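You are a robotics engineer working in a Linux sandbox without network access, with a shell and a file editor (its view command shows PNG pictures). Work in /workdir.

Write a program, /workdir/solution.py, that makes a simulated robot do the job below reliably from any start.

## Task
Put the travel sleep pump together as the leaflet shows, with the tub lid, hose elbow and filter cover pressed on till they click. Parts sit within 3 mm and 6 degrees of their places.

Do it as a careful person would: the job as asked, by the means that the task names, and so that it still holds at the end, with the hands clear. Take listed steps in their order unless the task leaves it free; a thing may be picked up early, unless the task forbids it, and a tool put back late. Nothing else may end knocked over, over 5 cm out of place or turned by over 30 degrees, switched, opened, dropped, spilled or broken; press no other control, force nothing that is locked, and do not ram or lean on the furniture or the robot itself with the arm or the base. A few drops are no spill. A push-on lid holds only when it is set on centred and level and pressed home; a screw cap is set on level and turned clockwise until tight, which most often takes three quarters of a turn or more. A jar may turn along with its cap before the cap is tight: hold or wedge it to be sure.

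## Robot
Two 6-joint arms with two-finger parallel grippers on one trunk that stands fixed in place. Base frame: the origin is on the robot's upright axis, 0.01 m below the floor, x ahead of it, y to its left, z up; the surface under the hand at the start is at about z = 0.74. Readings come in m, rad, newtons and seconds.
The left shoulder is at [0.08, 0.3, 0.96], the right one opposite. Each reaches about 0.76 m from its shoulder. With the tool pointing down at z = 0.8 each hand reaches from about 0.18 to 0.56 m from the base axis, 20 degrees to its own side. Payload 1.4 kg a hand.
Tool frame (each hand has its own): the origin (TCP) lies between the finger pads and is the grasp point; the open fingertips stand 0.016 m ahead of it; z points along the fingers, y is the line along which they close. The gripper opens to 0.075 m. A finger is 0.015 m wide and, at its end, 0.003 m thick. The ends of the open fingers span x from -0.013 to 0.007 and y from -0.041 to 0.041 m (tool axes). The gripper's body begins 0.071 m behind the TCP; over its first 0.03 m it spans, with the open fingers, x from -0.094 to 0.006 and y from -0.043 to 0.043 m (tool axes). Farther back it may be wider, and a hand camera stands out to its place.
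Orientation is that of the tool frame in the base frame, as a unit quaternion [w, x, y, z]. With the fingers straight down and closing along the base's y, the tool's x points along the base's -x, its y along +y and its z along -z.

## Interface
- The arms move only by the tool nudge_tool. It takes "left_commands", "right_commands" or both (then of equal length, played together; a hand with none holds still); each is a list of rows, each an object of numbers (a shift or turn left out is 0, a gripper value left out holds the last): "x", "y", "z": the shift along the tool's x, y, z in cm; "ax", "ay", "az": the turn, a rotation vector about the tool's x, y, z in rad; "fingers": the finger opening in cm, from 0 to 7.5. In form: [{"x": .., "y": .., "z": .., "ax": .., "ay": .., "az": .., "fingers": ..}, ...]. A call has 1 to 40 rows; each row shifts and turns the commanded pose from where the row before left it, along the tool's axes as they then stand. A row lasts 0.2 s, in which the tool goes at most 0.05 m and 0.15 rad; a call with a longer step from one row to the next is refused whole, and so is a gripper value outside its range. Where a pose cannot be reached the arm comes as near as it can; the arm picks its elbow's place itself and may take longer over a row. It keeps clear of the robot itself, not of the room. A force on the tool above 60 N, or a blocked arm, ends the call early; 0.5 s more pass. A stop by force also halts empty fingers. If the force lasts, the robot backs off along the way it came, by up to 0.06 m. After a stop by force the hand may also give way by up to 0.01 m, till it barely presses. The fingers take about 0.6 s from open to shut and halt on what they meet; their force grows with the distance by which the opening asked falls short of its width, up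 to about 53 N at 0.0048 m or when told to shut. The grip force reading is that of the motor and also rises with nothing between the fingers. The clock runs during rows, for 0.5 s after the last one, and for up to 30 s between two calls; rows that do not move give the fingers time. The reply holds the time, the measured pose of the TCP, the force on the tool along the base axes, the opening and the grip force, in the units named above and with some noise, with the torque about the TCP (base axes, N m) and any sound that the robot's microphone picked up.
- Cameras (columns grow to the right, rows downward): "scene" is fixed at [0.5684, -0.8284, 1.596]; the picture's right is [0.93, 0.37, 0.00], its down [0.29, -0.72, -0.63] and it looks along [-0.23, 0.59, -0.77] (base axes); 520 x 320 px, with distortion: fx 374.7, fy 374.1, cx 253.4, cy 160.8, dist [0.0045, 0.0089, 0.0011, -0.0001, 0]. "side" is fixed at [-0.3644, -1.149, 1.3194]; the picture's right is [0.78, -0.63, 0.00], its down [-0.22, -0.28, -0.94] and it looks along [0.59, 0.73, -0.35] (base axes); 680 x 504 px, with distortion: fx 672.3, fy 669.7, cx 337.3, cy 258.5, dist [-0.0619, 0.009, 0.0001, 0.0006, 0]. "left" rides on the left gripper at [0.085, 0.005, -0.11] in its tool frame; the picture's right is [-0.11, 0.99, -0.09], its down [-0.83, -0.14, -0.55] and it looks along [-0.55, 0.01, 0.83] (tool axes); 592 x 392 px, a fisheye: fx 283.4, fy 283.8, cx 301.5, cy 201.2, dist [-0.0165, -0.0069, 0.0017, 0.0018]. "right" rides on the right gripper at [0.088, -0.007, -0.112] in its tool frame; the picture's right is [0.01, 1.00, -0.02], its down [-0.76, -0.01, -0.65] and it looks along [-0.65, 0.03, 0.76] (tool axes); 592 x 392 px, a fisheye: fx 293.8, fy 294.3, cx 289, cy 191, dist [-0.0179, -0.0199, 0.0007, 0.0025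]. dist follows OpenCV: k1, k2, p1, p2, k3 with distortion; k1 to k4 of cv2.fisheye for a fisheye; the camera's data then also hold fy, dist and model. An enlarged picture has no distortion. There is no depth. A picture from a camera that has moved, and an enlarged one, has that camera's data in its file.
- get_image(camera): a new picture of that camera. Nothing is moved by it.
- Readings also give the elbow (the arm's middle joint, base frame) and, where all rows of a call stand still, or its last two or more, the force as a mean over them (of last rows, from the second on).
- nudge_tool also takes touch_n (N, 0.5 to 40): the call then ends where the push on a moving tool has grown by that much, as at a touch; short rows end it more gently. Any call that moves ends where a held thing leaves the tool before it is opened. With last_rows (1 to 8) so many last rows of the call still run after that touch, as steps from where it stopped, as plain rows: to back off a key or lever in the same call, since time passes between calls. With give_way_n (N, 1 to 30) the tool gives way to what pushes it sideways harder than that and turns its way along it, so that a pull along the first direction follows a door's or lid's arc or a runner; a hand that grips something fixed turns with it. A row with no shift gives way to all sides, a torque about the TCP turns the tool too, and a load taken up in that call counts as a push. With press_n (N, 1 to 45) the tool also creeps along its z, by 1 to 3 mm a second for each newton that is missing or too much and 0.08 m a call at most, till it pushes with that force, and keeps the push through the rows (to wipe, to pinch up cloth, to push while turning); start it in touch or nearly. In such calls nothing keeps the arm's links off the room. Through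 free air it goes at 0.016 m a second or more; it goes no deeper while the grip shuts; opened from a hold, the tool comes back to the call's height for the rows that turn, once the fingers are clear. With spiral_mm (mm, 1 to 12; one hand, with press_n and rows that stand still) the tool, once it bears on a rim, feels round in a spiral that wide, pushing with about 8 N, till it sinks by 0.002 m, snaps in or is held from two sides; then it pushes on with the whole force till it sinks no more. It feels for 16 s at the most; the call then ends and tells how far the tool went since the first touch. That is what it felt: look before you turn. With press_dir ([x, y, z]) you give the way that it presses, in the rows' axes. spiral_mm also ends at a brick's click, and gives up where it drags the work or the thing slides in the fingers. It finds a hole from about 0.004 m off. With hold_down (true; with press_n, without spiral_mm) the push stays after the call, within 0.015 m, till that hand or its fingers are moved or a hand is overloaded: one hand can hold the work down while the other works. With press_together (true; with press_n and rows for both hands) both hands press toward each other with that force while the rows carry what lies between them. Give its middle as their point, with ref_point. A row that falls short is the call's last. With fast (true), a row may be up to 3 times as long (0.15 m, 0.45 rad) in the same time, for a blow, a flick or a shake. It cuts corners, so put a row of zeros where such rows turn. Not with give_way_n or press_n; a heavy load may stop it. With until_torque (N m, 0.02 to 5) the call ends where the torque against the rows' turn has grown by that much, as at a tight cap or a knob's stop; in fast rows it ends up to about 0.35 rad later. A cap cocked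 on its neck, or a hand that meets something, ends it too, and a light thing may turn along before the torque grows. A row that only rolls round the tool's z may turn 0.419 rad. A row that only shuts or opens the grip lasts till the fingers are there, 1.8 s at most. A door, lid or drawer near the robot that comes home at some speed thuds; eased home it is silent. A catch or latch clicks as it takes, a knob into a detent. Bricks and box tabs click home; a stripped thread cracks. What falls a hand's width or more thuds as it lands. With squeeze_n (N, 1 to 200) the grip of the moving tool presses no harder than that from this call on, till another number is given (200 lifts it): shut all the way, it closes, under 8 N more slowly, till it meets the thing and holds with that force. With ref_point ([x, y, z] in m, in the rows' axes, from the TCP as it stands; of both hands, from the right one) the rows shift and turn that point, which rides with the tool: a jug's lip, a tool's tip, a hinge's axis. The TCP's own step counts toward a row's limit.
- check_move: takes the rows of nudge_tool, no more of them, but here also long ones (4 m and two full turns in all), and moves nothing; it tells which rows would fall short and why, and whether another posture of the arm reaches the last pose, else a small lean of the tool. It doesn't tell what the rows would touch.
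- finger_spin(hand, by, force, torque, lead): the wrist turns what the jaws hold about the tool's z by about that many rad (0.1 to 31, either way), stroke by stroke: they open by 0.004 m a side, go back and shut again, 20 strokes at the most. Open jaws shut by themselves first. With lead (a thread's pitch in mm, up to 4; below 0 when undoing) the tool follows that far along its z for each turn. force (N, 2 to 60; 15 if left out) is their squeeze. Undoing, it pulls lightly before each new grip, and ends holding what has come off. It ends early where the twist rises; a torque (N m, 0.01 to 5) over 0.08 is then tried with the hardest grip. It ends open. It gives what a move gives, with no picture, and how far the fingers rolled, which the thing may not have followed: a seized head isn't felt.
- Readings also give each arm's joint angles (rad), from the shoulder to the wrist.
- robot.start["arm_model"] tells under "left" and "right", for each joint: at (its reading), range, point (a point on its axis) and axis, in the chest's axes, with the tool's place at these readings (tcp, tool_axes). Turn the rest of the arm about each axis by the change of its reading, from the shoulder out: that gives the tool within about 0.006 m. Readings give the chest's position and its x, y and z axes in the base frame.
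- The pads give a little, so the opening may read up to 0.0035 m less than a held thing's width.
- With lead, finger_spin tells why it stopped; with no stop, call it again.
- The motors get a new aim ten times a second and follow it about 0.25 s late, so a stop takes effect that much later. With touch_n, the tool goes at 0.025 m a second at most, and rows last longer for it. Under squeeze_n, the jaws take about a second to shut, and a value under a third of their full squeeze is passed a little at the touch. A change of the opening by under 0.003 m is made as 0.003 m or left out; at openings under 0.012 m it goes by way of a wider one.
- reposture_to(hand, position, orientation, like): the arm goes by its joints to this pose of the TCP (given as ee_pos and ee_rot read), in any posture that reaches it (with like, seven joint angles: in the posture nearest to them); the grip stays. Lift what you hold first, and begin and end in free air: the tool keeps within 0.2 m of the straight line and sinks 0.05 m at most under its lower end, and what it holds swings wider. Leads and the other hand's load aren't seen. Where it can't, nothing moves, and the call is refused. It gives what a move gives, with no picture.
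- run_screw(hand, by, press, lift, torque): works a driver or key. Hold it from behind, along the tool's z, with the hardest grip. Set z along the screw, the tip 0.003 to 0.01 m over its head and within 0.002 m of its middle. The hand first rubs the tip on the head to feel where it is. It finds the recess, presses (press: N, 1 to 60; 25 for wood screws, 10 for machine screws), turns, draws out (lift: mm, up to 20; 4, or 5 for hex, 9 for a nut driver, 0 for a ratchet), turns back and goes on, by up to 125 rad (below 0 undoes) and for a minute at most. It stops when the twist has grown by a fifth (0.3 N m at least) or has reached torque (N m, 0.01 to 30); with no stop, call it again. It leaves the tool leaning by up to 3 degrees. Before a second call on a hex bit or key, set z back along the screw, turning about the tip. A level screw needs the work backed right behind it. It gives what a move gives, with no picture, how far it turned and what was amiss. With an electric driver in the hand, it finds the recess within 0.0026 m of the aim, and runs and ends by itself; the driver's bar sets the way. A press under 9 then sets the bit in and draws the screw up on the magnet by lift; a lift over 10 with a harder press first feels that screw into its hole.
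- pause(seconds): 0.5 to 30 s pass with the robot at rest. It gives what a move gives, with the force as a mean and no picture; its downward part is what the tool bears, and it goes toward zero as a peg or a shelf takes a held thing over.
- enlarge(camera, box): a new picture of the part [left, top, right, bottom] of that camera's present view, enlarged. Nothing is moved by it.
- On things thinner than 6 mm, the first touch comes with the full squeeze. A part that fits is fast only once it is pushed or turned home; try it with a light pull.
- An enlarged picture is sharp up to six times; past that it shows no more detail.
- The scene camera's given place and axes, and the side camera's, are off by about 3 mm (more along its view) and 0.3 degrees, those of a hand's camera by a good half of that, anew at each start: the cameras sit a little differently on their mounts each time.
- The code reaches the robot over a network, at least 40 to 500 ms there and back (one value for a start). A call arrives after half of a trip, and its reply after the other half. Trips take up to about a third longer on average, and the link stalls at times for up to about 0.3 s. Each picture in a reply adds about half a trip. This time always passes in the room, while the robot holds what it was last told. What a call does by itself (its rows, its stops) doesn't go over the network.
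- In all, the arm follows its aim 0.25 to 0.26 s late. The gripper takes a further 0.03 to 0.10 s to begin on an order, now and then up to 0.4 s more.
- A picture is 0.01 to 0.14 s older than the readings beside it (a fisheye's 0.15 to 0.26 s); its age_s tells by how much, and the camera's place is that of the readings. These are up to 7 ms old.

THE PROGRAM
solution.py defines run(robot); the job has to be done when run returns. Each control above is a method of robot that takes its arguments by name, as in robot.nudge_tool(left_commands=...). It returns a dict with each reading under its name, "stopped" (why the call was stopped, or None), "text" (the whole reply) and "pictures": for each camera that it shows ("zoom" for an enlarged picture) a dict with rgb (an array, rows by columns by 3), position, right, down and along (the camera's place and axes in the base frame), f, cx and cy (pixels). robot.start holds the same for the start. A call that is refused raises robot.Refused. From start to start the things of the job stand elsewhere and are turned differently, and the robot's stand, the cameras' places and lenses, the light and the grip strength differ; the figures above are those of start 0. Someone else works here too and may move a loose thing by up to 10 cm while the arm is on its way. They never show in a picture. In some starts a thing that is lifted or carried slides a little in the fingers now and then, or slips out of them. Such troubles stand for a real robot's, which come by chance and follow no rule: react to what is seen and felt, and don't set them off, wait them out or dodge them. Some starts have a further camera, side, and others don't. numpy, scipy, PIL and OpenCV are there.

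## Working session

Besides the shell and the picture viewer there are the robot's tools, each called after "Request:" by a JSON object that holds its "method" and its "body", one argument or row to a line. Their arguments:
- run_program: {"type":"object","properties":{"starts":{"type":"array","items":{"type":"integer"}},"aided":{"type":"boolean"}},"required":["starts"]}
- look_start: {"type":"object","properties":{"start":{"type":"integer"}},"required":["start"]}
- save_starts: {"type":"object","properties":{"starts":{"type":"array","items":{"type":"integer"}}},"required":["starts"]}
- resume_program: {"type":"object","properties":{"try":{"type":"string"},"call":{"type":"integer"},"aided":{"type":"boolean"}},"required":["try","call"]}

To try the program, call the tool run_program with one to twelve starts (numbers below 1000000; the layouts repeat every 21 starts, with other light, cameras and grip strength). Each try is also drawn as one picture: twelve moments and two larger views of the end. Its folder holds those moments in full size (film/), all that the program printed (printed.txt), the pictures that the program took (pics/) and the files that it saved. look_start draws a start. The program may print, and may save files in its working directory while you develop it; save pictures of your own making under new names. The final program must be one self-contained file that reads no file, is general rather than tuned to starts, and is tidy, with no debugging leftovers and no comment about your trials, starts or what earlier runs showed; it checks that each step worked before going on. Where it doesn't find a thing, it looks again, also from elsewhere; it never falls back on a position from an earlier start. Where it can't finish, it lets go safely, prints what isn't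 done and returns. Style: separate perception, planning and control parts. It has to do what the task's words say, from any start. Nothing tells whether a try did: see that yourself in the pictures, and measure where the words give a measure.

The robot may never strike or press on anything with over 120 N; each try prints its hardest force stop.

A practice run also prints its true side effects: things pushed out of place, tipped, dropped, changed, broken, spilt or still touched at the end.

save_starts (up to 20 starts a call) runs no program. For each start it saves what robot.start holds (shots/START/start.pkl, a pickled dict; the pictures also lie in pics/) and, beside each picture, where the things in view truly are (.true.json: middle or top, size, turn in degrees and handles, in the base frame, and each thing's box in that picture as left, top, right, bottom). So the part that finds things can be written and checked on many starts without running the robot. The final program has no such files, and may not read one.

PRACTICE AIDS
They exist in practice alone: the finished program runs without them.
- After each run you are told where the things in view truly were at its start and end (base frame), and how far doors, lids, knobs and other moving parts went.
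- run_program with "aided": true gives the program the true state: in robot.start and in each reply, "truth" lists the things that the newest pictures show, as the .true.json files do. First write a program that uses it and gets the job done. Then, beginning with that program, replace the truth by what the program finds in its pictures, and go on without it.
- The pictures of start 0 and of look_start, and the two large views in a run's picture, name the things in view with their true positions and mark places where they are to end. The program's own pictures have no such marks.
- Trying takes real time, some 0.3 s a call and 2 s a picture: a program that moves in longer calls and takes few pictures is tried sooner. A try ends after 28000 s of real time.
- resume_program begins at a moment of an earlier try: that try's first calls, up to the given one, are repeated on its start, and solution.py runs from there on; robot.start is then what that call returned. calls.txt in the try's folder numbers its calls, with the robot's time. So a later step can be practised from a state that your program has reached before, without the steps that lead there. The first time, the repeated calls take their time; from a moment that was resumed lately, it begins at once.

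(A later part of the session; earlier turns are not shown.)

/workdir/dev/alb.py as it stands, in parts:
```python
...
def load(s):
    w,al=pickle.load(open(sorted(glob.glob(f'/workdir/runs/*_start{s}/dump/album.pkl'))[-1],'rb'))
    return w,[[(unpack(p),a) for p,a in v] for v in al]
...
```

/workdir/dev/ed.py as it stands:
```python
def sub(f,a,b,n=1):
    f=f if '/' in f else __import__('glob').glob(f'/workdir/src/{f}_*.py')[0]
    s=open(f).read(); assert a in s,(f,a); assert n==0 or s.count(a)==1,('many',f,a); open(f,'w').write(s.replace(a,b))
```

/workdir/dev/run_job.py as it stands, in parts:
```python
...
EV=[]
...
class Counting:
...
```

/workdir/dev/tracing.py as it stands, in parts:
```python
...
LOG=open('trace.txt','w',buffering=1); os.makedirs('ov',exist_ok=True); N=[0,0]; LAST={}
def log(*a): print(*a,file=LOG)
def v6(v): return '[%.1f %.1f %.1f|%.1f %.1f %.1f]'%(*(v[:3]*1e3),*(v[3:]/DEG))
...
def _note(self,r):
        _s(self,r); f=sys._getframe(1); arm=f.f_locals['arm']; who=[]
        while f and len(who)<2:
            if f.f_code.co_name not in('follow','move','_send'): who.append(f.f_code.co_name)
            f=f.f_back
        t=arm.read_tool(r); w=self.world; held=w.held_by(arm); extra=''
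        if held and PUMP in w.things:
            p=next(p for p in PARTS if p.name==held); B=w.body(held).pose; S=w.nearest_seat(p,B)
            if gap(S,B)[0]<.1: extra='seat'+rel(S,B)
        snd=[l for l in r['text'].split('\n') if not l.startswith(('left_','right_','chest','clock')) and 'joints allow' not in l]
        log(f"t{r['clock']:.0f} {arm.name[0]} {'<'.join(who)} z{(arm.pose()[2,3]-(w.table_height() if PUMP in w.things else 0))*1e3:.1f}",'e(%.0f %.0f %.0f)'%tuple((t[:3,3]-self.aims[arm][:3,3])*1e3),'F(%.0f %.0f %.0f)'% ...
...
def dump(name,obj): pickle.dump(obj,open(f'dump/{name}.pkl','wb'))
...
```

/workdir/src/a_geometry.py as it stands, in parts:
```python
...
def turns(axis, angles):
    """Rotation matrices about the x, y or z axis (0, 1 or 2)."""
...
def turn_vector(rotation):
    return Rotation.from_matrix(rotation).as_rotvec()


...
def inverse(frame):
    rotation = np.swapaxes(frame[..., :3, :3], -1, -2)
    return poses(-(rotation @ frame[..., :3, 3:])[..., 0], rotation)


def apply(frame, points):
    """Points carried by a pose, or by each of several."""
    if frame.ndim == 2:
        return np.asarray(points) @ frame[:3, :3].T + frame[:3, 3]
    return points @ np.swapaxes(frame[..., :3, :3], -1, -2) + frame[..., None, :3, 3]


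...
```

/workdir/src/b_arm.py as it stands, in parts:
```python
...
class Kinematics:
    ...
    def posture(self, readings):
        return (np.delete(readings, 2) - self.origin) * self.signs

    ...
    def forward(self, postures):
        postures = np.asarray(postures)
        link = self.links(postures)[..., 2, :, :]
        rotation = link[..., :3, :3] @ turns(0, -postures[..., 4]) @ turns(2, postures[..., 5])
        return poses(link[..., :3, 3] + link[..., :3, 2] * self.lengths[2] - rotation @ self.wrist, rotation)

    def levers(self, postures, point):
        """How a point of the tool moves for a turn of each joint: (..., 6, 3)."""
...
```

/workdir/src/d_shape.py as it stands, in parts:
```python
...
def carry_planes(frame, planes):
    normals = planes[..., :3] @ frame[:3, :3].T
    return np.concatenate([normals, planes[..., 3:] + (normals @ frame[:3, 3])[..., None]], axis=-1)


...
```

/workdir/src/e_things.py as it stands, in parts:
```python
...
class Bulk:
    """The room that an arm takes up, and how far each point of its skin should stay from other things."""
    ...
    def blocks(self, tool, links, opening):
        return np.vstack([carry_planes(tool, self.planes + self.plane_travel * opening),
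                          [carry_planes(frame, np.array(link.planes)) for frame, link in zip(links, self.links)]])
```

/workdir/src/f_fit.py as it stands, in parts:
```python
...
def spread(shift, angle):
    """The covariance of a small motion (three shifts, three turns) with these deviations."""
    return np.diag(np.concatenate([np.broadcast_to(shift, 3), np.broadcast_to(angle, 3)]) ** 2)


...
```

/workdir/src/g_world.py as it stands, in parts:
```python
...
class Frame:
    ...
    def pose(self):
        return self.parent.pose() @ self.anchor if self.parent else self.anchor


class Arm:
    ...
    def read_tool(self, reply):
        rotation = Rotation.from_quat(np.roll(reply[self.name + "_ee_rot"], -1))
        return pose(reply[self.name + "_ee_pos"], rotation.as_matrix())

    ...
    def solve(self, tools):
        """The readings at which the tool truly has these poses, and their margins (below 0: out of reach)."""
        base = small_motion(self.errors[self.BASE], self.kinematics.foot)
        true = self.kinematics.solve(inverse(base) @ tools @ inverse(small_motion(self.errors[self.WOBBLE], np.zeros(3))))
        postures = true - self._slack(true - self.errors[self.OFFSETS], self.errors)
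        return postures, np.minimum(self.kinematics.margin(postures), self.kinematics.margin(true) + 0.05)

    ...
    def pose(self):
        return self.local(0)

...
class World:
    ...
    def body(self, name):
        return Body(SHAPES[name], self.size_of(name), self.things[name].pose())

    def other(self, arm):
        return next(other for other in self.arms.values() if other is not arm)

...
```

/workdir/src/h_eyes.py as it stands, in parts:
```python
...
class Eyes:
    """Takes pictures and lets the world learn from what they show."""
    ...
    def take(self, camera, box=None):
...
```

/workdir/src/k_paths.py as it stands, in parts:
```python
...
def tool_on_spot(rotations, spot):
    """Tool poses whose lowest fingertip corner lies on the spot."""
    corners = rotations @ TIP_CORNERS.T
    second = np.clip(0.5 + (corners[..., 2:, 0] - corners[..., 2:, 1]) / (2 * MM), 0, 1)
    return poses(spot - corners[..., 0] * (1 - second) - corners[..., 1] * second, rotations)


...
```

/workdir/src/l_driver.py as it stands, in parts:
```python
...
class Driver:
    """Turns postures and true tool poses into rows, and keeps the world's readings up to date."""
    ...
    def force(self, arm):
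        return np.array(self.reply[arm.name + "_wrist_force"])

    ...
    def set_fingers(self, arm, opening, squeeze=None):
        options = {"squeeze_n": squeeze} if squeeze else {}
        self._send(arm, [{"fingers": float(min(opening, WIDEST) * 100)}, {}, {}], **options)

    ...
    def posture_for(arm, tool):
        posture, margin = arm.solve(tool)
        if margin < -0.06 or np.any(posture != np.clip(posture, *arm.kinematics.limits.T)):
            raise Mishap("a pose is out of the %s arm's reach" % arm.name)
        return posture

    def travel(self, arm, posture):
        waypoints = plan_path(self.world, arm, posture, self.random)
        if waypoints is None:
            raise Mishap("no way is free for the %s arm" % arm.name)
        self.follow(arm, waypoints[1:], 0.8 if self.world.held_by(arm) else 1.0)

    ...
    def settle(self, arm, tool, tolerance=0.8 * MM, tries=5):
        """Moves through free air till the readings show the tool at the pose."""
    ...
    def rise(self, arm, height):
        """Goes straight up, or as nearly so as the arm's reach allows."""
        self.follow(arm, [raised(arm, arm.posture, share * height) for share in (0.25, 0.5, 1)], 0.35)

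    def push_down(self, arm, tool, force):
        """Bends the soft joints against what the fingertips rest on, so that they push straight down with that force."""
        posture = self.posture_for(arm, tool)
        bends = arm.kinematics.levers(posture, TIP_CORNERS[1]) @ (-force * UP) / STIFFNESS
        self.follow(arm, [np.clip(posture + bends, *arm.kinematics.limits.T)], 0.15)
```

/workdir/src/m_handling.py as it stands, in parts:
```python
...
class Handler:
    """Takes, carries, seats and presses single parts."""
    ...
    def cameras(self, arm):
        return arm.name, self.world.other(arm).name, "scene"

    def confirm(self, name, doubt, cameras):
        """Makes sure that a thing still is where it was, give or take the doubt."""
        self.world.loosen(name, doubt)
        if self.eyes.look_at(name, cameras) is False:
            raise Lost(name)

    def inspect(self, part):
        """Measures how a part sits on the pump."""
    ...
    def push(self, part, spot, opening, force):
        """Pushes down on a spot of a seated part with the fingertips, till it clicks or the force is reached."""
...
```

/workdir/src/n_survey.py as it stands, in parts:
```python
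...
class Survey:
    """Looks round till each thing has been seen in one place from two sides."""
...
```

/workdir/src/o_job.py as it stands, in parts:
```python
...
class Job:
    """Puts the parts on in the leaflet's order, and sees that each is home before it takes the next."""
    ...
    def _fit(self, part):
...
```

View /workdir/view/a.jpg

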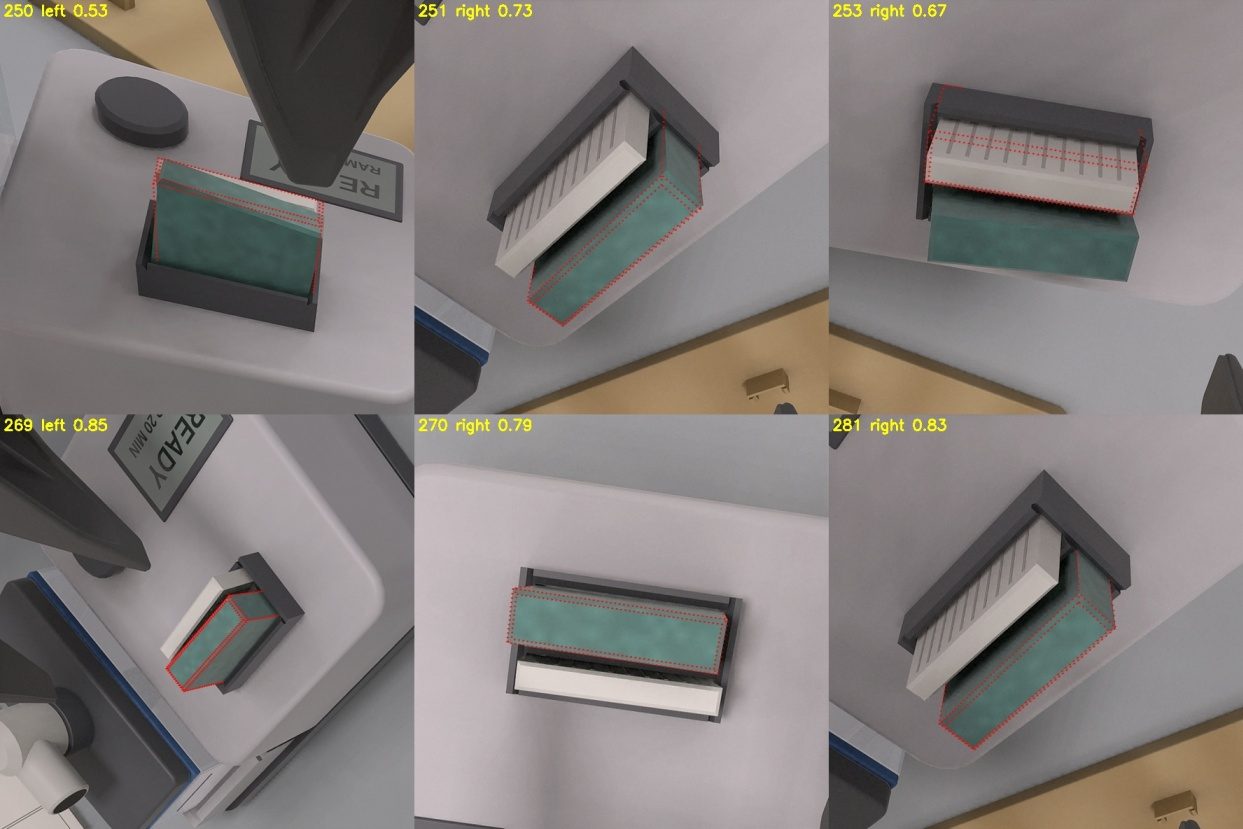

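```bash
cd /workdir && cat >> dev/run_job.py <<'EOF'
def restore(robot,folder,call):
    S=pickle.load(open(f'/workdir/runs/{folder}/dump/state{call}.pkl','rb')); CALLS[0]=call
    robot=Counting(robot); robot.start=robot.pause(seconds=.5)
    j=Job.__new__(Job); j.robot=robot; j.random=np.random.default_rng(1); w=j.world=S['world']
    for a in w.arms.values(): a.bulk=Bulk(a.mount)
    e=j.eyes=Eyes.__new__(Eyes); e.robot=robot; e.world=w; e.casts=S['casts']; e.lenses=pickle.load(open(f'/workdir/runs/{folder}/dump/lenses.pkl','rb'))
    d=j.driver=Driver(robot,w,j.random); d.aims={w.arms[k]:v for k,v in S['aims'].items()}; d.clicks=S['clicks']
    j.survey,j.handler=Survey(w,e,d,j.random),Handler(w,e,d,j.random); j.survey.table=S['table']; j.undone=PARTS[-S['undone']:]; j.pushes=0
    return j
def resume(robot,folder,call,parts=9,do=None):
    j=restore(robot,folder,call)
    try:
        if do: do(j)
        else:
            for _ in range(min(parts,len(j.undone))): j._fit(j.undone[0]); j.undone.pop(0)
    except Exception: print(traceback.format_exc()[-500:])
    print('; '.join(EV))
EOF
cat > solution.py <<'EOF'
import sys; sys.path[:0]=['/workdir/src','/workdir/dev']
from run_job import *
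def do(j):
    p=j.undone[0]; j.handler.inspect(p); j.handler.push(p,*p.pushes[0],45); j.handler.inspect(p)
def run(robot): resume(robot,'023_start42',726,do=do)
EOF
```

```text
(no output)
```

Request:
{"method": "resume_program", "body": {
  "try": "023_start42",
  "call": 726
}}

```text
start 42: the program ran to its end; ended at 1100 s after 37 calls; force stops 0; side effects: none; picture: runs/024_start42/film.png
truly, at the start (base frame, m): travel sleep pump middle [0.428, -0.25, 0.788], turned -9.0 degrees; water tub middle [0.469, -0.509, 0.779], turned -32.0 degrees; baffle middle [0.397, -0.495, 0.774], turned 50.0 degrees; tub seal middle [0.3, -0.438, 0.759], turned -58.0 degrees; pleated filter middle [0.411, -0.012, 0.763], turned -159.0 degrees; coarse filter middle [0.42, -0.068, 0.763], turned 100.0 degrees; tub lid middle [0.353, -0.581, 0.776], turned -97.0 degrees; hose elbow middle [0.449, 0.039, 0.761], turned -45.0 degrees; filter cover middle [0.581, 0.037, 0.766], turned -10.0 degrees; parts board middle [0.325, -0.503, 0.751], turned -129.0 degrees
truly, at the end (base frame, m): travel sleep pump middle [0.428, -0.25, 0.788], turned -9.0 degrees; water tub middle [0.495, -0.26, 0.787], turned -9.0 degrees; baffle middle [0.496, -0.261, 0.787], turned -9.0 degrees; tub seal middle [0.495, -0.26, 0.819], turned 171.0 degrees; pleated filter middle [0.386, -0.218, 0.84], turned 171.0 degrees; coarse filter middle [0.389, -0.205, 0.84], turned 171.0 degrees; tub lid middle [0.495, -0.26, 0.835], turned 171.0 degrees; hose elbow middle [0.497, -0.25, 0.86], turned -9.0 degrees; filter cover middle [0.581, 0.037, 0.766], turned -10.0 degrees; parts board middle [0.535, -0.005, 0.749], turned -113.0 degrees; parts board middle [0.325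, -0.503, 0.751], turned -129.0 degrees; leaflet middle [0.74, -0.324, 0.872], turned -105.0 degrees
push coar False
```

```bash
cd /workdir && d=$(ls -d runs/* | tail -1); echo $d; grep -E "push_down" $d/trace.txt | cut -c1-100;  awk '/== step coarse/{f=1} f' runs/023_start44/trace.txt | grep -E "lower|push_d|## !" | cut -c1-110 | sed -n '1,12p;50,100p'
```

```text
runs/024_start42
t1078 r push_down<push z140.5 e(-1 0 2) F(-2 -2 3) o0.0 
t1079 r push_down<push z139.3 e(2 1 4) F(-3 -1 9) o0.0 
t1080 r push_down<push z139.0 e(3 1 7) F(-3 -1 13) o0.0 
t1081 r push_down<push z137.4 e(4 1 8) F(-2 -1 19) o0.0 
t1082 r push_down<push z134.5 e(4 0 9) F(-1 -1 19) o0.0 
t1083 r push_down<push z133.3 e(5 1 10) F(-1 -0 23) o0.0 
t1084 r push_down<push z130.9 e(6 2 11) F(-1 1 25) o0.0 
t1086 r push_down<push z128.2 e(7 1 11) F(-2 0 27) o0.0 
t1087 r push_down<push z127.4 e(9 2 13) F(0 0 36) o0.0 
t1088 r push_down<push z126.3 e(11 3 15) F(-2 -0 36) o0.0 
t1089 r push_down<push z125.5 e(13 4 17) F(-1 -1 45) o0.0 
t1090 r push_down<push z123.0 e(17 4 17) F(1 0 48) o0.0 
t1079 l lower<place z124.4 e(-1 0 2) F(1 -0 2) o42.6 seat[-1.2 0.2 13.5|0.2 0.4 0.4]
t1080 l lower<place z120.8 e(-1 1 1) F(2 -1 1) o42.6 seat[-1.7 0.4 9.9|0.1 0.4 0.4]
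t1081 l lower<place z119.1 e(-1 0 2) F(3 -2 6) o42.6 seat[-0.7 0.1 8.1|0.1 0.2 0.3]
t1083 l lower<place z118.7 e(-1 0 5) F(5 -1 9) o42.6 seat[-0.8 -0.1 7.7|-0.3 0.3 0.3]
t1093 l lower<place z121.2 e(-1 1 -1) F(3 -2 0) o42.6 seat[-1.0 0.8 10.4|0.3 0.1 0.1]
t1095 l lower<place z119.9 e(0 1 1) F(1 -0 0) o42.6 seat[-0.1 1.3 9.0|0.2 -0.1 0.2]
t1096 l lower<place z119.5 e(-0 0 3) F(6 -3 6) o42.6 seat[-0.2 0.1 8.6|-0.1 -0.0 0.1]
t1097 l lower<place z118.5 e(-1 0 5) F(6 -2 9) o42.6 seat[-0.8 -0.6 7.7|-0.4 -0.1 0.1]
t1108 l lower<place z125.2 e(0 1 2) F(0 -0 2) o42.6 seat[-0.2 0.9 14.3|0.3 0.0 0.0]
t1109 l lower<place z121.7 e(-1 1 1) F(-3 2 -0) o42.6 seat[-1.3 0.9 10.8|0.4 0.1 0.0]
t1110 l lower<place z119.2 e(-0 1 2) F(2 -0 4) o42.6 seat[-0.6 0.9 8.3|0.4 -0.0 -0.0]
t1112 l lower<place z118.9 e(-1 -0 4) F(4 -1 8) o42.6 seat[-1.1 -0.6 8.0|-0.2 0.1 -0.0]
t1275 l lower<place z119.8 e(-1 1 1) F(-3 1 0) o42.6 seat[-0.8 0.5 8.9|0.3 0.0 -0.0]
t1277 l lower<place z119.0 e(-1 0 3) F(-0 1 3) o42.6 seat[-0.6 0.0 8.1|0.1 -0.2 -0.1]
t1278 l lower<place z118.8 e(-0 0 4) F(3 -1 5) o42.6 seat[-0.5 0.2 7.8|0.1 -0.2 0.1]
t1279 l lower<place z118.4 e(-1 -0 4) F(3 -1 7) o42.6 seat[-1.1 -0.9 7.5|-0.1 -0.1 -0.1]
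t1310 r push_down<push z136.3 e(-0 1 4) F(-5 -4 2) o0.0 
t1311 r push_down<push z135.5 e(2 1 7) F(-4 -4 7) o0.0 
t1312 r push_down<push z134.6 e(3 3 10) F(-5 -4 11) o0.0 
t1340 r push_down<push z135.2 e(0 1 4) F(5 3 7) o0.0 
t1341 r push_down<push z133.8 e(1 3 7) F(-3 -2 9) o0.0 
t1342 r push_down<push z132.7 e(4 5 12) F(1 1 15) o0.0 
t1365 r push_down<push z135.5 e(1 2 4) F(6 5 9) o0.0 
t1366 r push_down<push z134.2 e(3 3 8) F(2 2 13) o0.0 
t1367 r push_down<push z132.8 e(5 5 12) F(-4 -3 14) o0.0 
t1368 r push_down<push z131.6 e(8 6 16) F(-1 -1 21) o0.0 
t1391 r push_down<push z132.7 e(-0 1 2) F(3 2 4) o0.0 
t1392 r push_down<push z131.4 e(2 3 6) F(-5 -4 5) o0.0 
t1393 r push_down<push z130.2 e(4 4 10) F(2 3 14) o0.0 
t1394 r push_down<push z128.9 e(7 5 14) F(-4 -3 17) o0.0 
t1396 r push_down<push z127.2 e(7 7 17) F(-2 0 23) o0.0 
## ! [1110] the pump is not where it was
t1466 r lower<place z124.4 e(-1 0 1) F(-0 0 1) o42.4 seat[-0.9 -0.1 12.9|0.1 -0.0 -0.1]
t1467 r lower<place z121.2 e(-1 0 0) F(-2 -2 1) o42.4 seat[-1.0 -0.1 9.8|0.0 0.0 -0.2]
t1468 r lower<place z120.7 e(-1 0 3) F(-2 -1 6) o42.4 seat[-1.1 -0.1 9.3|0.2 0.0 -0.0]
t1469 r lower<place z119.8 e(-1 0 5) F(1 -1 11) o42.4 seat[-1.5 0.2 8.4|0.3 0.2 -0.1]
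t1485 r lower<place z123.4 e(-1 1 1) F(1 0 2) o42.4 seat[-1.1 0.4 12.0|0.3 0.1 -0.2]
t1486 r lower<place z120.8 e(-1 1 2) F(-2 -2 1) o42.4 seat[-1.4 0.4 9.4|0.2 0.1 -0.1]
t1488 r lower<place z119.8 e(-1 1 4) F(-4 -3 6) o42.4 seat[-1.3 0.4 8.4|0.2 0.1 -0.1]
t1489 r lower<place z119.1 e(-1 1 5) F(-2 -2 9) o42.4 seat[-1.2 0.3 7.7|0.2 0.1 -0.1]
t1504 r lower<place z123.3 e(0 0 1) F(-1 0 2) o42.4 seat[-0.1 0.3 11.8|0.1 0.1 -0.3]
t1505 r lower<place z120.6 e(-0 -1 1) F(0 0 4) o42.4 seat[-0.2 -0.6 9.1|-0.0 0.2 -0.2]
t1506 r lower<place z119.4 e(-0 -0 3) F(0 -1 8) o42.4 seat[-0.5 -0.5 7.9|-0.1 0.3 -0.3]
t1508 r lower<place z118.4 e(-0 -0 5) F(0 -0 9) o42.4 seat[-0.0 -0.4 6.9|0.1 0.1 -0.3]
t1533 r push_down<push z135.3 e(-1 0 3) F(-5 -4 3) o0.0 
t1534 r push_down<push z134.2 e(-0 1 5) F(4 2 9) o0.0 
t1557 r push_down<push z133.9 e(-0 0 3) F(-7 -5 2) o0.0 
t1559 r push_down<push z131.9 e(1 0 5) F(-0 0 8) o0.0 
t1560 r push_down<push z130.9 e(2 1 9) F(3 2 15) o0.0 
t1586 r push_down<push z133.2 e(1 -0 2) F(6 3 6) o0.0 
t1588 r push_down<push z132.1 e(2 1 6) F(-6 -3 6) o0.0 
t1589 r push_down<push z131.1 e(4 2 10) F(-4 -3 12) o0.0 
t1590 r push_down<push z129.3 e(5 1 13) F(-2 -3 16) o0.0 
t1616 r push_down<push z132.6 e(0 -1 2) F(-2 -1 3) o0.6 
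t1618 r push_down<push z131.4 e(2 0 5) F(5 2 11) o0.6 
t1619 r push_down<push z130.2 e(3 1 9) F(-4 -3 13) o0.6 
t1620 r push_down<push z129.4 e(5 2 13) F(-3 -2 18) o0.6 
t1621 r push_down<push z127.4 e(7 3 16) F(-1 -1 22) o0.6 
t1682 r lower<put_back z150.7 e(-0 -1 1) F(-0 -1 1) o0.0 seat[-1.9 -4.2 37.3|-2.0 -1.6 -1.8]
t1683 r lower<put_back z147.9 e(-0 -1 2) F(0 -0 2) o0.0 seat[-2.3 -4.1 34.5|-2.0 -1.6 -1.6]
t1684 r lower<put_back z143.8 e(-1 -1 1) F(2 -0 0) o0.0 seat[-2.4 -4.4 30.5|-2.1 -1.6 -1.6]
t1685 r lower<put_back z141.0 e(-1 -0 1) F(-2 -2 0) o0.0 seat[-2.7 -3.7 27.6|-2.0 -1.6 -1.6]
t1687 r lower<put_back z137.8 e(-1 -0 1) F(0 -1 2) o0.0 seat[-2.5 -3.6 24.4|-2.0 -1.6 -1.6]
```

```bash
cd /workdir; cat > solution.py <<'EOF'
import sys; sys.path[:0]=['/workdir/src','/workdir/dev']
from run_job import *
def do(j):
    w,d,e=j.world,j.driver,j.eyes; out=[]
    spot=apply(w.body(PUMP).pose,np.array([-45,-8,82])*MM*w.scale)
    for hand,tl,yaw in (('right',0,0),('right',25,0),('right',20,70),('left',45,0)):
        arm=w.arms[hand]; o=w.other(arm)
        d.travel(o,o.home+(.5*np.sign(o.kinematics.foot[1])*(o.name=='right'),0,0,0,0,0))
        az=math.atan2(*(spot-arm.kinematics.foot)[1::-1]); R=turns(2,az)@turns(1,-tl*DEG)@turns(2,yaw*DEG)@FINGERS_DOWN
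        try:
            d.set_fingers(arm,0,20); d.travel(arm,d.posture_for(arm,tool_on_spot(R,spot+.05*UP))); j.handler.confirm(PUMP,PUMP_NUDGED,[hand]); d.settle(arm,tool_on_spot(R,spot+.003*UP),MM)
        except Mishap as m: print(hand,tl,m); continue
        corr=np.eye(4)
        for f in (None,0,4,8,12,16,20,25,30,35,40,45,30,15,0):
            if f is not None:
                t=tool_on_spot(R,spot); t[2,3]=min(t[2,3],arm.pose()[2,3]); d.push_down(arm,t,f); d.robot.pause(seconds=.5)
            pic=e.take(hand); cam=pic.pose.copy(); pic.pose=cam@corr
            fit=Fit([(pic,w.body(PUMP),carry_planes(pic.pose@inverse(cam),arm.blocks()))],spread(.002,.015),count=500)
            true=inverse(fit.motion)@pic.pose; corr=inverse(cam)@true; tool=true@inverse(w.cameras[hand].anchor)
            dq=arm.solve(tool)[0]-arm.posture; tip=apply(tool,TIP_CORNERS[1])-spot
            out.append((hand,tl,yaw,f,arm.posture.copy(),arm.kinematics.solve(d.aims[arm]),dq,d.force(arm),arm.kinematics.levers(arm.posture,TIP_CORNERS[1]),tip,fit.support))
        d.rise(arm,.06)
    dump('flex',out)
def run(robot): resume(robot,'023_start42',726,do=do)
EOF
```

```text
(no output)
```

Request:
{"method": "resume_program", "body": {
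  "try": "023_start42",
  "call": 726
}}

```text
start 42: the program ran to its end; ended at 1311 s after 208 calls; force stops 0; side effects: none; picture: runs/025_start42/film.png
truly, at the start (base frame, m): travel sleep pump middle [0.428, -0.25, 0.788], turned -9.0 degrees; water tub middle [0.469, -0.509, 0.779], turned -32.0 degrees; baffle middle [0.397, -0.495, 0.774], turned 50.0 degrees; tub seal middle [0.3, -0.438, 0.759], turned -58.0 degrees; pleated filter middle [0.411, -0.012, 0.763], turned -159.0 degrees; coarse filter middle [0.42, -0.068, 0.763], turned 100.0 degrees; tub lid middle [0.353, -0.581, 0.776], turned -97.0 degrees; hose elbow middle [0.449, 0.039, 0.761], turned -45.0 degrees; filter cover middle [0.581, 0.037, 0.766], turned -10.0 degrees; parts board middle [0.325, -0.503, 0.751], turned -129.0 degrees
truly, at the end (base frame, m): travel sleep pump middle [0.429, -0.25, 0.788], turned -9.0 degrees; water tub middle [0.496, -0.26, 0.787], turned -9.0 degrees; baffle middle [0.496, -0.261, 0.787], turned -9.0 degrees; tub seal middle [0.496, -0.26, 0.819], turned 171.0 degrees; pleated filter middle [0.386, -0.218, 0.84], turned 171.0 degrees; coarse filter middle [0.388, -0.205, 0.848], turned 171.0 degrees; tub lid middle [0.496, -0.26, 0.835], turned 171.0 degrees; hose elbow middle [0.498, -0.25, 0.86], turned -9.0 degrees; filter cover middle [0.581, 0.037, 0.766], turned -10.0 degrees; parts board middle [0.325, -0.503, 0.751], turned -129.0 degrees; parts board middle [0.535, -0.005, 0.749], turned -113.0 degrees; leaflet middle [0.74, -0.324, 0.872], turned -105.0 degrees
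```

```bash
cd /workdir && cat > dev/flex1.py <<'EOF'
import pickle,numpy as np,glob
np.set_printoptions(precision=1,suppress=True,linewidth=200)
O=pickle.load(open(sorted(glob.glob('/workdir/runs/*/dump/flex.pkl'))[-1],'rb'))
I=lambda v:' '.join('%3.0f'%x for x in v)
for h,tl,yaw,f,q,aim,dq,F,L,tip,s in O:
    if f is None: d0=dq; print(h,tl,yaw,'lever z',I(L[:,2]*1e3))
    print(f,'F',I(F),'| dq',I((dq-d0)*1e3),'| servo',I((q-aim)*1e3),'| tip',tip*1e3,'%.1f'%s)
EOF
python dev/flex1.py
```

```text
right 0 0 lever z   0 -297 -158  73  -1   1
None F  -3  -1  -0 | dq   0   0   0   0   0   0 | servo  -0  -4   3   2   5  -8 | tip [-6.5 -0.8  3.9] 0.7
0 F   1   1   2 | dq   1   3  -5   4  -2   2 | servo  -0  -8   4   4   5  -9 | tip [-6.4 -0.7  1.9] 0.7
4 F  -2  -0   1 | dq   0   2  -3   3   0   1 | servo   0  -6   3   4   3  -0 | tip [-5.2 -0.4 -0.4] 0.7
8 F  -4  -1   5 | dq   1  -2   1   2   0   0 | servo  -1  -3  -6  19   2  -1 | tip [-5.2 -0.3 -0.5] 0.7
12 F  -0   0   9 | dq   2  -5   4  -1   1  -0 | servo  -2  -7  -8  31   3  -1 | tip [-5.2 -0.3 -0.4] 0.7
16 F   5   1  14 | dq   1  -3   1   1  -1   0 | servo   1 -15  -3  35   2  -1 | tip [-5.2 -0.3 -0.5] 0.7
20 F   2   1  14 | dq   1  -5   2   0   0   1 | servo  -0 -18  -5  46   2  -1 | tip [-5.2 -0.3 -0.4] 0.7
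25 F  -0   0  18 | dq   1  -7   3   0  -1   2 | servo   0 -18 -11  61   1  -1 | tip [-5.3 -0.3 -0.4] 0.7
30 F   1   0  26 | dq   1  -6   0   3  -2   2 | servo   0 -24  -9  72   0  -1 | tip [-5.2 -0.3 -0.5] 0.7
35 F   1   0  27 | dq   2  -9  -0   1  -3   1 | servo  -0 -27 -12  88   1  -0 | tip [-5.3 -0.3 -0.4] 0.7
40 F   2   0  29 | dq   3 -13  -2   0  -2   1 | servo  -1 -26 -16 105   1  -0 | tip [-5.3 -0.3 -0.4] 0.7
45 F   2  -0  31 | dq   2 -11 -12  10  -2   1 | servo  -1 -25 -22 126   0  -0 | tip [-5.2 -0.4 -0.6] 0.7
30 F   3   0  30 | dq   2 -13  -4   1  -3   2 | servo  -1 -26 -13  88   2  -1 | tip [-5.2 -0.3 -0.5] 0.7
15 F   3   1  23 | dq  -1  -9   4  -3  -0   0 | servo   2 -17 -10  48   2  -0 | tip [-5.2 -0.4 -0.5] 0.7
0 F   5   0   5 | dq  -1  -4   4  -3   2  -1 | servo   1  -3  -2   4   3  -1 | tip [-5.2 -0.4 -0.4] 0.7
right 25 0 lever z   0 -304 -250 -40  -2  -1
None F  -0   0   3 | dq   0   0   0   0   0   0 | servo  -1   3  -7  10   4  -1 | tip [-0.1  0.9  3.8] 0.7
0 F  -0   1   3 | dq  -1  -2   3  -3   1  -1 | servo  -1   2  -9  13   3  -1 | tip [-0.3  0.8  1.5] 0.7
4 F  -3   0   5 | dq  -3  -2   3  -2   1  -1 | servo   1   2  -7   4   3  -1 | tip [-1.7  0.6 -0.1] 0.7
8 F  -1   1  11 | dq   1  -3   3  -3  -1   0 | servo  -2  -4 -11   3   3  -1 | tip [-1.8  0.6 -0.1] 0.7
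12 F  -4  -2  12 | dq  -2  -4   2  -2  -1   1 | servo   2  -7 -14  -3   2  -1 | tip [-1.8  0.6 -0.1] 0.7
16 F  -4  -0  18 | dq  -0  -3   0  -1  -4   2 | servo   1 -14 -11 -14   2  -1 | tip [-1.8  0.6 -0.2] 0.7
20 F  -2  -1  20 | dq  -2  -5   2  -4  -2   1 | servo   1 -16 -16 -16   2  -1 | tip [-1.8  0.6 -0.1] 0.7
25 F  -5  -1  22 | dq   1 -11  -0  -1  -4   2 | servo  -0 -14 -17 -26   1  -1 | tip [-1.9  0.6 -0.1] 0.7
30 F  -4   1  29 | dq   4 -14  -9   3  -5   3 | servo  -3 -26 -10 -35   1  -2 | tip [-2.1  0.6 -0.1] 0.7
35 F  -8  -1  41 | dq   5 -20  -5  -2  -6   3 | servo  -4 -33 -19 -31   2  -2 | tip [-1.9  0.6 -0.2] 0.7
40 F  -6  -1  49 | dq   4 -22  -3  -5  -5   2 | servo  -5 -39 -23 -34   3  -2 | tip [-1.9  0.6 -0.2] 0.7
45 F -13  -2  54 | dq  -0 -24  -2  -7  -2   1 | servo  -1 -43 -28 -39   2  -2 | tip [-1.9  0.6 -0.2] 0.7
30 F  -6  -1  43 | dq   2 -21  -1  -7  -2   2 | servo  -4 -31 -24  -8   5  -3 | tip [-1.7  0.6 -0.2] 0.7
15 F  -9  -1  32 | dq  -1 -18   6  -8  -1   2 | servo  -1 -17 -21  12   4  -2 | tip [-1.6  0.6 -0.3] 0.7
0 F  -5  -1  21 | dq  -3  -8   7  -7   1   1 | servo  -1 -10  -8  25   7  -1 | tip [-1.6  0.6 -0.2] 0.7
right 20 70 lever z   0 -304 -250 -44 -54 -13
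None F   0   1   2 | dq   0   0   0   0   0   0 | servo  -4   0  -6   4  -5  -6 | tip [ 1.3 -1.9  5. ] 0.6
0 F  -3   0   3 | dq  -7   2  -5   8   5  -5 | servo   0   0  -8  12  -7  -5 | tip [ 0.1 -2.7  1.9] 0.6
4 F  -0  -1   6 | dq  -5   4  -9  11   3  -4 | servo  -3  -1  -7   2 -14  -8 | tip [-0.1 -3.6  1. ] 0.7
8 F  -1  -3   8 | dq  -7   4  -9  12   3  -6 | servo  -1  -4  -6  -9 -24  -8 | tip [-0.4 -4.4  0.3] 0.7
12 F  -3  -3  13 | dq  -8   4 -11  13   3  -6 | servo  -2  -7  -9 -14 -31  -9 | tip [-0.4 -4.5  0.1] 0.7
16 F  -1  -3  18 | dq  -9   3 -12  13   3  -7 | servo   0 -11 -12 -18 -42  -8 | tip [-0.4 -4.7  0.1] 0.7
20 F  -5  -3  22 | dq  -8   1 -12  13   2  -7 | servo  -1 -12 -16 -21 -49 -10 | tip [-0.4 -4.8  0.1] 0.7
25 F  -3  -2  23 | dq  -8  -3 -14  15   3  -7 | servo   0 -15 -14 -35 -59 -11 | tip [-0.4 -4.8 -0.1] 0.7
30 F  -3  -1  26 | dq  -4 -14  -7   1  -2  -3 | servo  -2 -23 -12 -41 -68 -12 | tip [-0.6 -4.9  0.2] 0.7
35 F  -7  -2  36 | dq  -2 -17  -6  -3  -3  -3 | servo  -4 -30 -20 -36 -77 -16 | tip [-0.5 -4.9  0.2] 0.7
40 F  -6   1  47 | dq  -1 -18  -8  -1  -4  -2 | servo  -6 -36 -22 -44 -86 -16 | tip [-0.5 -4.9  0.1] 0.7
45 F  -8  -3  56 | dq  -4 -21  -6  -4  -3  -3 | servo  -2 -38 -29 -44 -95 -19 | tip [-0.5 -4.8  0.1] 0.7
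30 F  -8  -3  44 | dq  -1 -21  -3  -5  -3  -2 | servo  -5 -29 -23 -15 -68 -14 | tip [-0.5 -4.9  0.2] 0.7
15 F -10  -2  30 | dq  -1 -19   5  -6  -1  -2 | servo  -4 -17 -17   3 -42  -9 | tip [-0.4 -4.9  0.1] 0.7
0 F  -5  -1  15 | dq  -1  -9   9 -10  -1  -2 | servo  -2  -7 -10  25 -19  -7 | tip [-0.5 -5.1  0.5] 0.6
left 45 0 lever z  -0 -615 -385 -136  -1   0
None F  -1   3   1 | dq   0   0   0   0   0   0 | servo  -2  -3   1   5  -1   1 | tip [-1.6 -0.2  4.5] 0.6
0 F   0   0   2 | dq  -0  -1   2  -2  -0   0 | servo  -2  -4  -3   8  -1   1 | tip [-1.3 -0.7  3.3] 0.7
4 F  -4   6   2 | dq  -1   0  -3   2  -0  -2 | servo  -1   2 -20  -9  -1   2 | tip [-0.9 -1.6  0.1] 0.7
8 F   1  -3   9 | dq  -2  -2  -1  -1  -1  -3 | servo   0  -9 -12 -38  -2   3 | tip [-0.8 -1.6  0.1] 0.7
12 F  -5   7  12 | dq  -2  -5  -1  -2  -2  -3 | servo   0  -8 -32 -41  -2   3 | tip [-0.8 -1.7  0. ] 0.7
16 F  -2   3  11 | dq  -3  -6   2 -12   2  -4 | servo  -0 -15 -18 -115  -3   5 | tip [ 3.3 -9.   0.2] 0.7
20 F  -2   3  12 | dq  -1  -8   4 -18  -0  -5 | servo  -2 -23 -11 -155  -1   6 | tip [  4.6 -11.    0.2] 0.7
25 F  -1   2  15 | dq  -3 -10   6 -22   2  -7 | servo   0 -30  -7 -210  -2   3 | tip [  6.5 -14.7   0.3] 0.6
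30 F   2  -1  19 | dq  -4  -9  -4 -20   2  -9 | servo   1 -34 -16 -231  -2   4 | tip [  7.5 -16.2   0.2] 0.6
35 F  -1   0  22 | dq  -2 -14   0 -27  -0 -10 | servo  -1 -34 -25 -276  -1   5 | tip [ 10.  -20.6   0.3] 0.6
40 F   2  -3  26 | dq   1 -10 -29  -4  -5 -16 | servo  -1 -42 -20 -310  -1   5 | tip [ 10.7 -21.4  -0.4] 0.6
45 F   3  -4  27 | dq  -4 -21 -12 -22   2 -18 | servo   1 -40 -42 -353  -4   6 | tip [ 13.8 -27.9   0.2] 0.6
30 F  -1   2  21 | dq  -9 -11 -18 -13  18 -13 | servo  -0 -34 -26 -283  -5   1 | tip [ 12.6 -30.6   4.2] 0.4
15 F  -2   2  12 | dq -13   2 -31  -1  30 -29 | servo  -1 -14 -25 -141  -2  -2 | tip [  6.6 -22.7   5.7] 0.4
0 F  -2   3   2 | dq -19  -9   4 -19  43 -36 | servo   2   4 -11 -26  -2  -1 | tip [  1.3 -13.5   6.9] 0.4
```

```bash
cd /workdir && python - <<'EOF'
import sys; sys.path.insert(0,'/workdir/dev')
from ed import sub
sub('dev/tracing.py','''        t=arm.read_tool(r); w''','''        kin=arm.kinematics; q=arm.posture; L=kin.levers(q,np.zeros(3)); T0=kin.forward(q); ax=np.array([turn_vector(kin.forward(q+1e-4*np.eye(6)[i])[:3,:3]@T0[:3,:3].T)/1e-4 for i in range(6)])
        tau=L@self.force(arm)+ax@np.array(r[arm.name+'_moment']); print(r['clock'],arm.name,'<'.join(who),*np.round(np.r_[q,kin.solve(self.aims[arm]),tau,self.force(arm),L[:,2]],4),file=JL)
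        t=arm.read_tool(r); w''')
sub('dev/tracing.py','''def log(''','''JL=open('joints.txt','w',buffering=1)
def log(''')
s=open('solution.py').read().replace("(('right',0,0),('right',25,0),('right',20,70),('left',45,0))","(('right',0,0),('right',40,0),('left',45,0),('left',30,0))").replace("; d.robot.pause(seconds=.5)","")
open('solution.py','w').write(s)
EOF
cat > dev/flex2.py <<'EOF'
import sys,numpy as np,glob
I=lambda v:' '.join('%4.0f'%x for x in v); D=lambda v:' '.join('%5.2f'%x for x in v)
prev=''
for l in open(sorted(glob.glob('/workdir/runs/*/joints.txt'))[-1]):
    t,h,who,*v=l.split(); v=np.array(v,float); q,aim,tau,F,L=v[:6],v[6:12],v[12:18],v[18:21],v[21:]
    if 'push_down' in who:
        if 'push_down' not in prev: print(h,I(L*1e3)); q0=q
        print('move',I((q-q0)[1:4]*1e3),'servo',I((q-aim)[1:4]*1e3),'tau',D(tau[1:4]),'F',I(F))
    prev=who
EOF
```

```text
(no output)
```

Request:
{"method": "resume_program", "body": {
  "try": "023_start42",
  "call": 726
}}

```text
start 42: the program ran to its end; ended at 1130 s after 67 calls; force stops 1, the hardest at 69 N; side effects: pump base is still touched; picture: runs/026_start42/film.png
truly, at the start (base frame, m): travel sleep pump middle [0.428, -0.25, 0.788], turned -9.0 degrees; water tub middle [0.469, -0.509, 0.779], turned -32.0 degrees; baffle middle [0.397, -0.495, 0.774], turned 50.0 degrees; tub seal middle [0.3, -0.438, 0.759], turned -58.0 degrees; pleated filter middle [0.411, -0.012, 0.763], turned -159.0 degrees; coarse filter middle [0.42, -0.068, 0.763], turned 100.0 degrees; tub lid middle [0.353, -0.581, 0.776], turned -97.0 degrees; hose elbow middle [0.449, 0.039, 0.761], turned -45.0 degrees; filter cover middle [0.581, 0.037, 0.766], turned -10.0 degrees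; parts board middle [0.325, -0.503, 0.751], turned -129.0 degrees
truly, at the end (base frame, m): travel sleep pump middle [0.437, -0.249, 0.788], turned -9.0 degrees; water tub middle [0.504, -0.259, 0.787], turned -9.0 degrees; baffle middle [0.505, -0.26, 0.787], turned -9.0 degrees; tub seal middle [0.504, -0.259, 0.819], turned 171.0 degrees; pleated filter middle [0.395, -0.217, 0.84], turned 171.0 degrees; coarse filter middle [0.397, -0.204, 0.848], turned 171.0 degrees; tub lid middle [0.504, -0.259, 0.835], turned 171.0 degrees; hose elbow middle [0.506, -0.249, 0.86], turned -9.0 degrees; filter cover middle [0.581, 0.037, 0.766], turned -10.0 degrees; parts board middle [0.325, -0.503, 0.751], turned -129.0 degrees; parts board middle [0.535, -0.005, 0.749], turned -113.0 degrees; leaflet middle [0.74, -0.324, 0.872], turned -105.0 degrees
cs.limits.T)], 0.15)
    ~~~~~~~~~~~^^^^^^^^^^^^^^^^^^^^^^^^^^^^^^^^^^^^^^^^^^^^^^^^^^^^^^^^^^^^^^^^^
  File "/workdir/src/l_driver.py", line 76, in follow
    self._send(arm, rows[first:first + 40])
    ~~~~~~~~~~^^^^^^^^^^^^^^^^^^^^^^^^^^^^^
  File "/workdir/src/l_driver.py", line 44, in _send
    raise Mishap(reason)
l_driver.Mishap: stopped in row 6 (right hand): the force on the tool passed its limit at 69 N (the readings are from after the stop); the commanded pose is now the measured one
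```

```bash
cd /workdir && python dev/flex2.py; python dev/flex1.py | awk -F'|' '{print $4}' | tr '\n' ' ' | sed 's/ 0\.[0-9] / /g;s/  */ /g'
```

```text
right    0 -305 -164   65   -1    0
move    0    0    0 servo   -3   -1    5 tau -0.60 -0.28  0.19 F   -0    1    2
move    4    1   -7 servo   -2   -2    9 tau -0.22 -0.53 -0.29 F    2    0    0
move    1    8  -14 servo   -9    2   13 tau -2.41 -2.14 -0.25 F    3    0    7
move    3    6  -13 servo  -10   -2   26 tau -3.10 -2.07  0.22 F    1   -0    9
move    2    8  -15 servo  -15   -3   36 tau -3.67 -1.74  0.86 F   -1   -0   12
move    4    6  -14 servo  -16   -7   48 tau -5.79 -3.95  0.30 F    3   -0   17
move    8    2  -10 servo  -17  -14   66 tau -7.39 -5.07  0.38 F    4    1   22
move    7    5  -13 servo  -22  -14   76 tau -7.71 -4.39  1.14 F    0    0   24
move   13    3   -8 servo  -20  -19   96 tau -8.83 -5.28  1.15 F    2    1   27
move   14   11  -15 servo  -24  -15  106 tau -9.66 -5.71  1.40 F    2    0   30
move   20    9  -13 servo  -26  -24  129 tau -11.48 -6.03  2.14 F   -1   -1   36
move   19    8  -11 servo  -18  -21   98 tau -9.26 -5.37  1.33 F    1   -0   29
move    5    8  -15 servo  -20  -13   52 tau -7.86 -4.64  1.08 F    1    0   24
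move    0    8  -14 servo   -7    2    0 tau -2.26 -2.00 -0.29 F    3    0    6
right    0 -303 -286 -101   -2   -1
move    0    0    0 servo    5   -7    6 tau -0.15 -0.01  0.03 F   -0   -0    1
move    0    2   -3 servo    1   -9  -10 tau -0.90  0.18  0.31 F   -4   -1    4
move    2    4   -6 servo   -2  -11  -27 tau -2.98 -1.10 -0.01 F   -6   -2   12
move   -0   12  -17 servo  -10   -8  -48 tau -4.11 -3.06 -0.94 F   -3    0   14
move    3   10  -12 servo  -10  -14  -59 tau -4.96 -2.85 -0.61 F   -6   -2   19
move    6   17  -20 servo  -13  -13  -76 tau -5.80 -3.95 -1.13 F   -5   -2   21
move    9   28  -37 servo  -22  -10 -101 tau -8.81 -5.32 -1.38 F  -11   -2   33
move   14   28  -30 servo  -27  -18 -101 tau -12.14 -5.24 -0.62 F  -22   -3   49
move   20   39  -66 servo  -34  -14 -144 tau -12.73 -6.72 -1.65 F  -18   -4   49
move   14   40 -119 servo  -49  -20 -209 tau -2.37 -0.21  0.27 F   -7   -0   10
move   59 -853 1407 servo   -0    0   -0 tau -0.02 -0.43 -0.40 F    2    0    0
move   11   42 -124 servo   -2    2   -6 tau -0.65  0.11  0.13 F   -3    1    3
 tip [-6.5 -0.8 3.9] tip [-6.4 -0.7 1.9] tip [-5.2 -0.4 -0.4] tip [-5.2 -0.3 -0.5] tip [-5.2 -0.3 -0.4] tip [-5.2 -0.3 -0.5] tip [-5.2 -0.3 -0.4] tip [-5.3 -0.3 -0.4] tip [-5.2 -0.3 -0.5] tip [-5.3 -0.3 -0.4] tip [-5.3 -0.3 -0.4] tip [-5.2 -0.4 -0.6] tip [-5.2 -0.3 -0.5] tip [-5.2 -0.4 -0.5] tip [-5.2 -0.4 -0.4] tip [-0.1 3.8] tip [-0.3 1.5] tip [-1.7 -0.1] tip [-1.8 -0.1] tip [-1.8 -0.1] tip [-1.8 -0.2] tip [-1.8 -0.1] tip [-1.9 -0.1] tip [-2.1 -0.1] tip [-1.9 -0.2] tip [-1.9 -0.2] tip [-1.9 -0.2] tip [-1.7 -0.2] tip [-1.6 -0.3] tip [-1.6 -0.2] tip [ 1.3 -1.9 5. ] tip [ -2.7 1.9] tip [-0.1 -3.6 1. ] tip [-0.4 -4.4 0.3] tip [-0.4 -4.5 0.1] tip [-0.4 -4.7 0.1] tip [-0.4 -4.8 0.1] tip [-0.4 -4.8 -0.1] tip [-0.6 -4.9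 0.2] tip [-0.5 -4.9 0.2] tip [-0.5 -4.9 0.1] tip [-0.5 -4.8 0.1] tip [-0.5 -4.9 0.2] tip [-0.4 -4.9 0.1] tip [-0.5 -5.1 0.5] tip [-1.6 -0.2 4.5] tip [-1.3 -0.7 3.3] tip [-0.9 -1.6 0.1] tip [-0.8 -1.6 0.1] tip [-0.8 -1.7 0. ] tip [ 3.3 -9. 0.2] tip [ 4.6 -11. 0.2] tip [ 6.5 -14.7 0.3] tip [ 7.5 -16.2 0.2] tip [ 10. -20.6 0.3] tip [ 10.7 -21.4 -0.4] tip [ 13.8 -27.9 0.2] tip [ 12.6 -30.6 4.2] tip [ 6.6 -22.7 5.7] tip [ 1.3 -13.5 6.9] 
```

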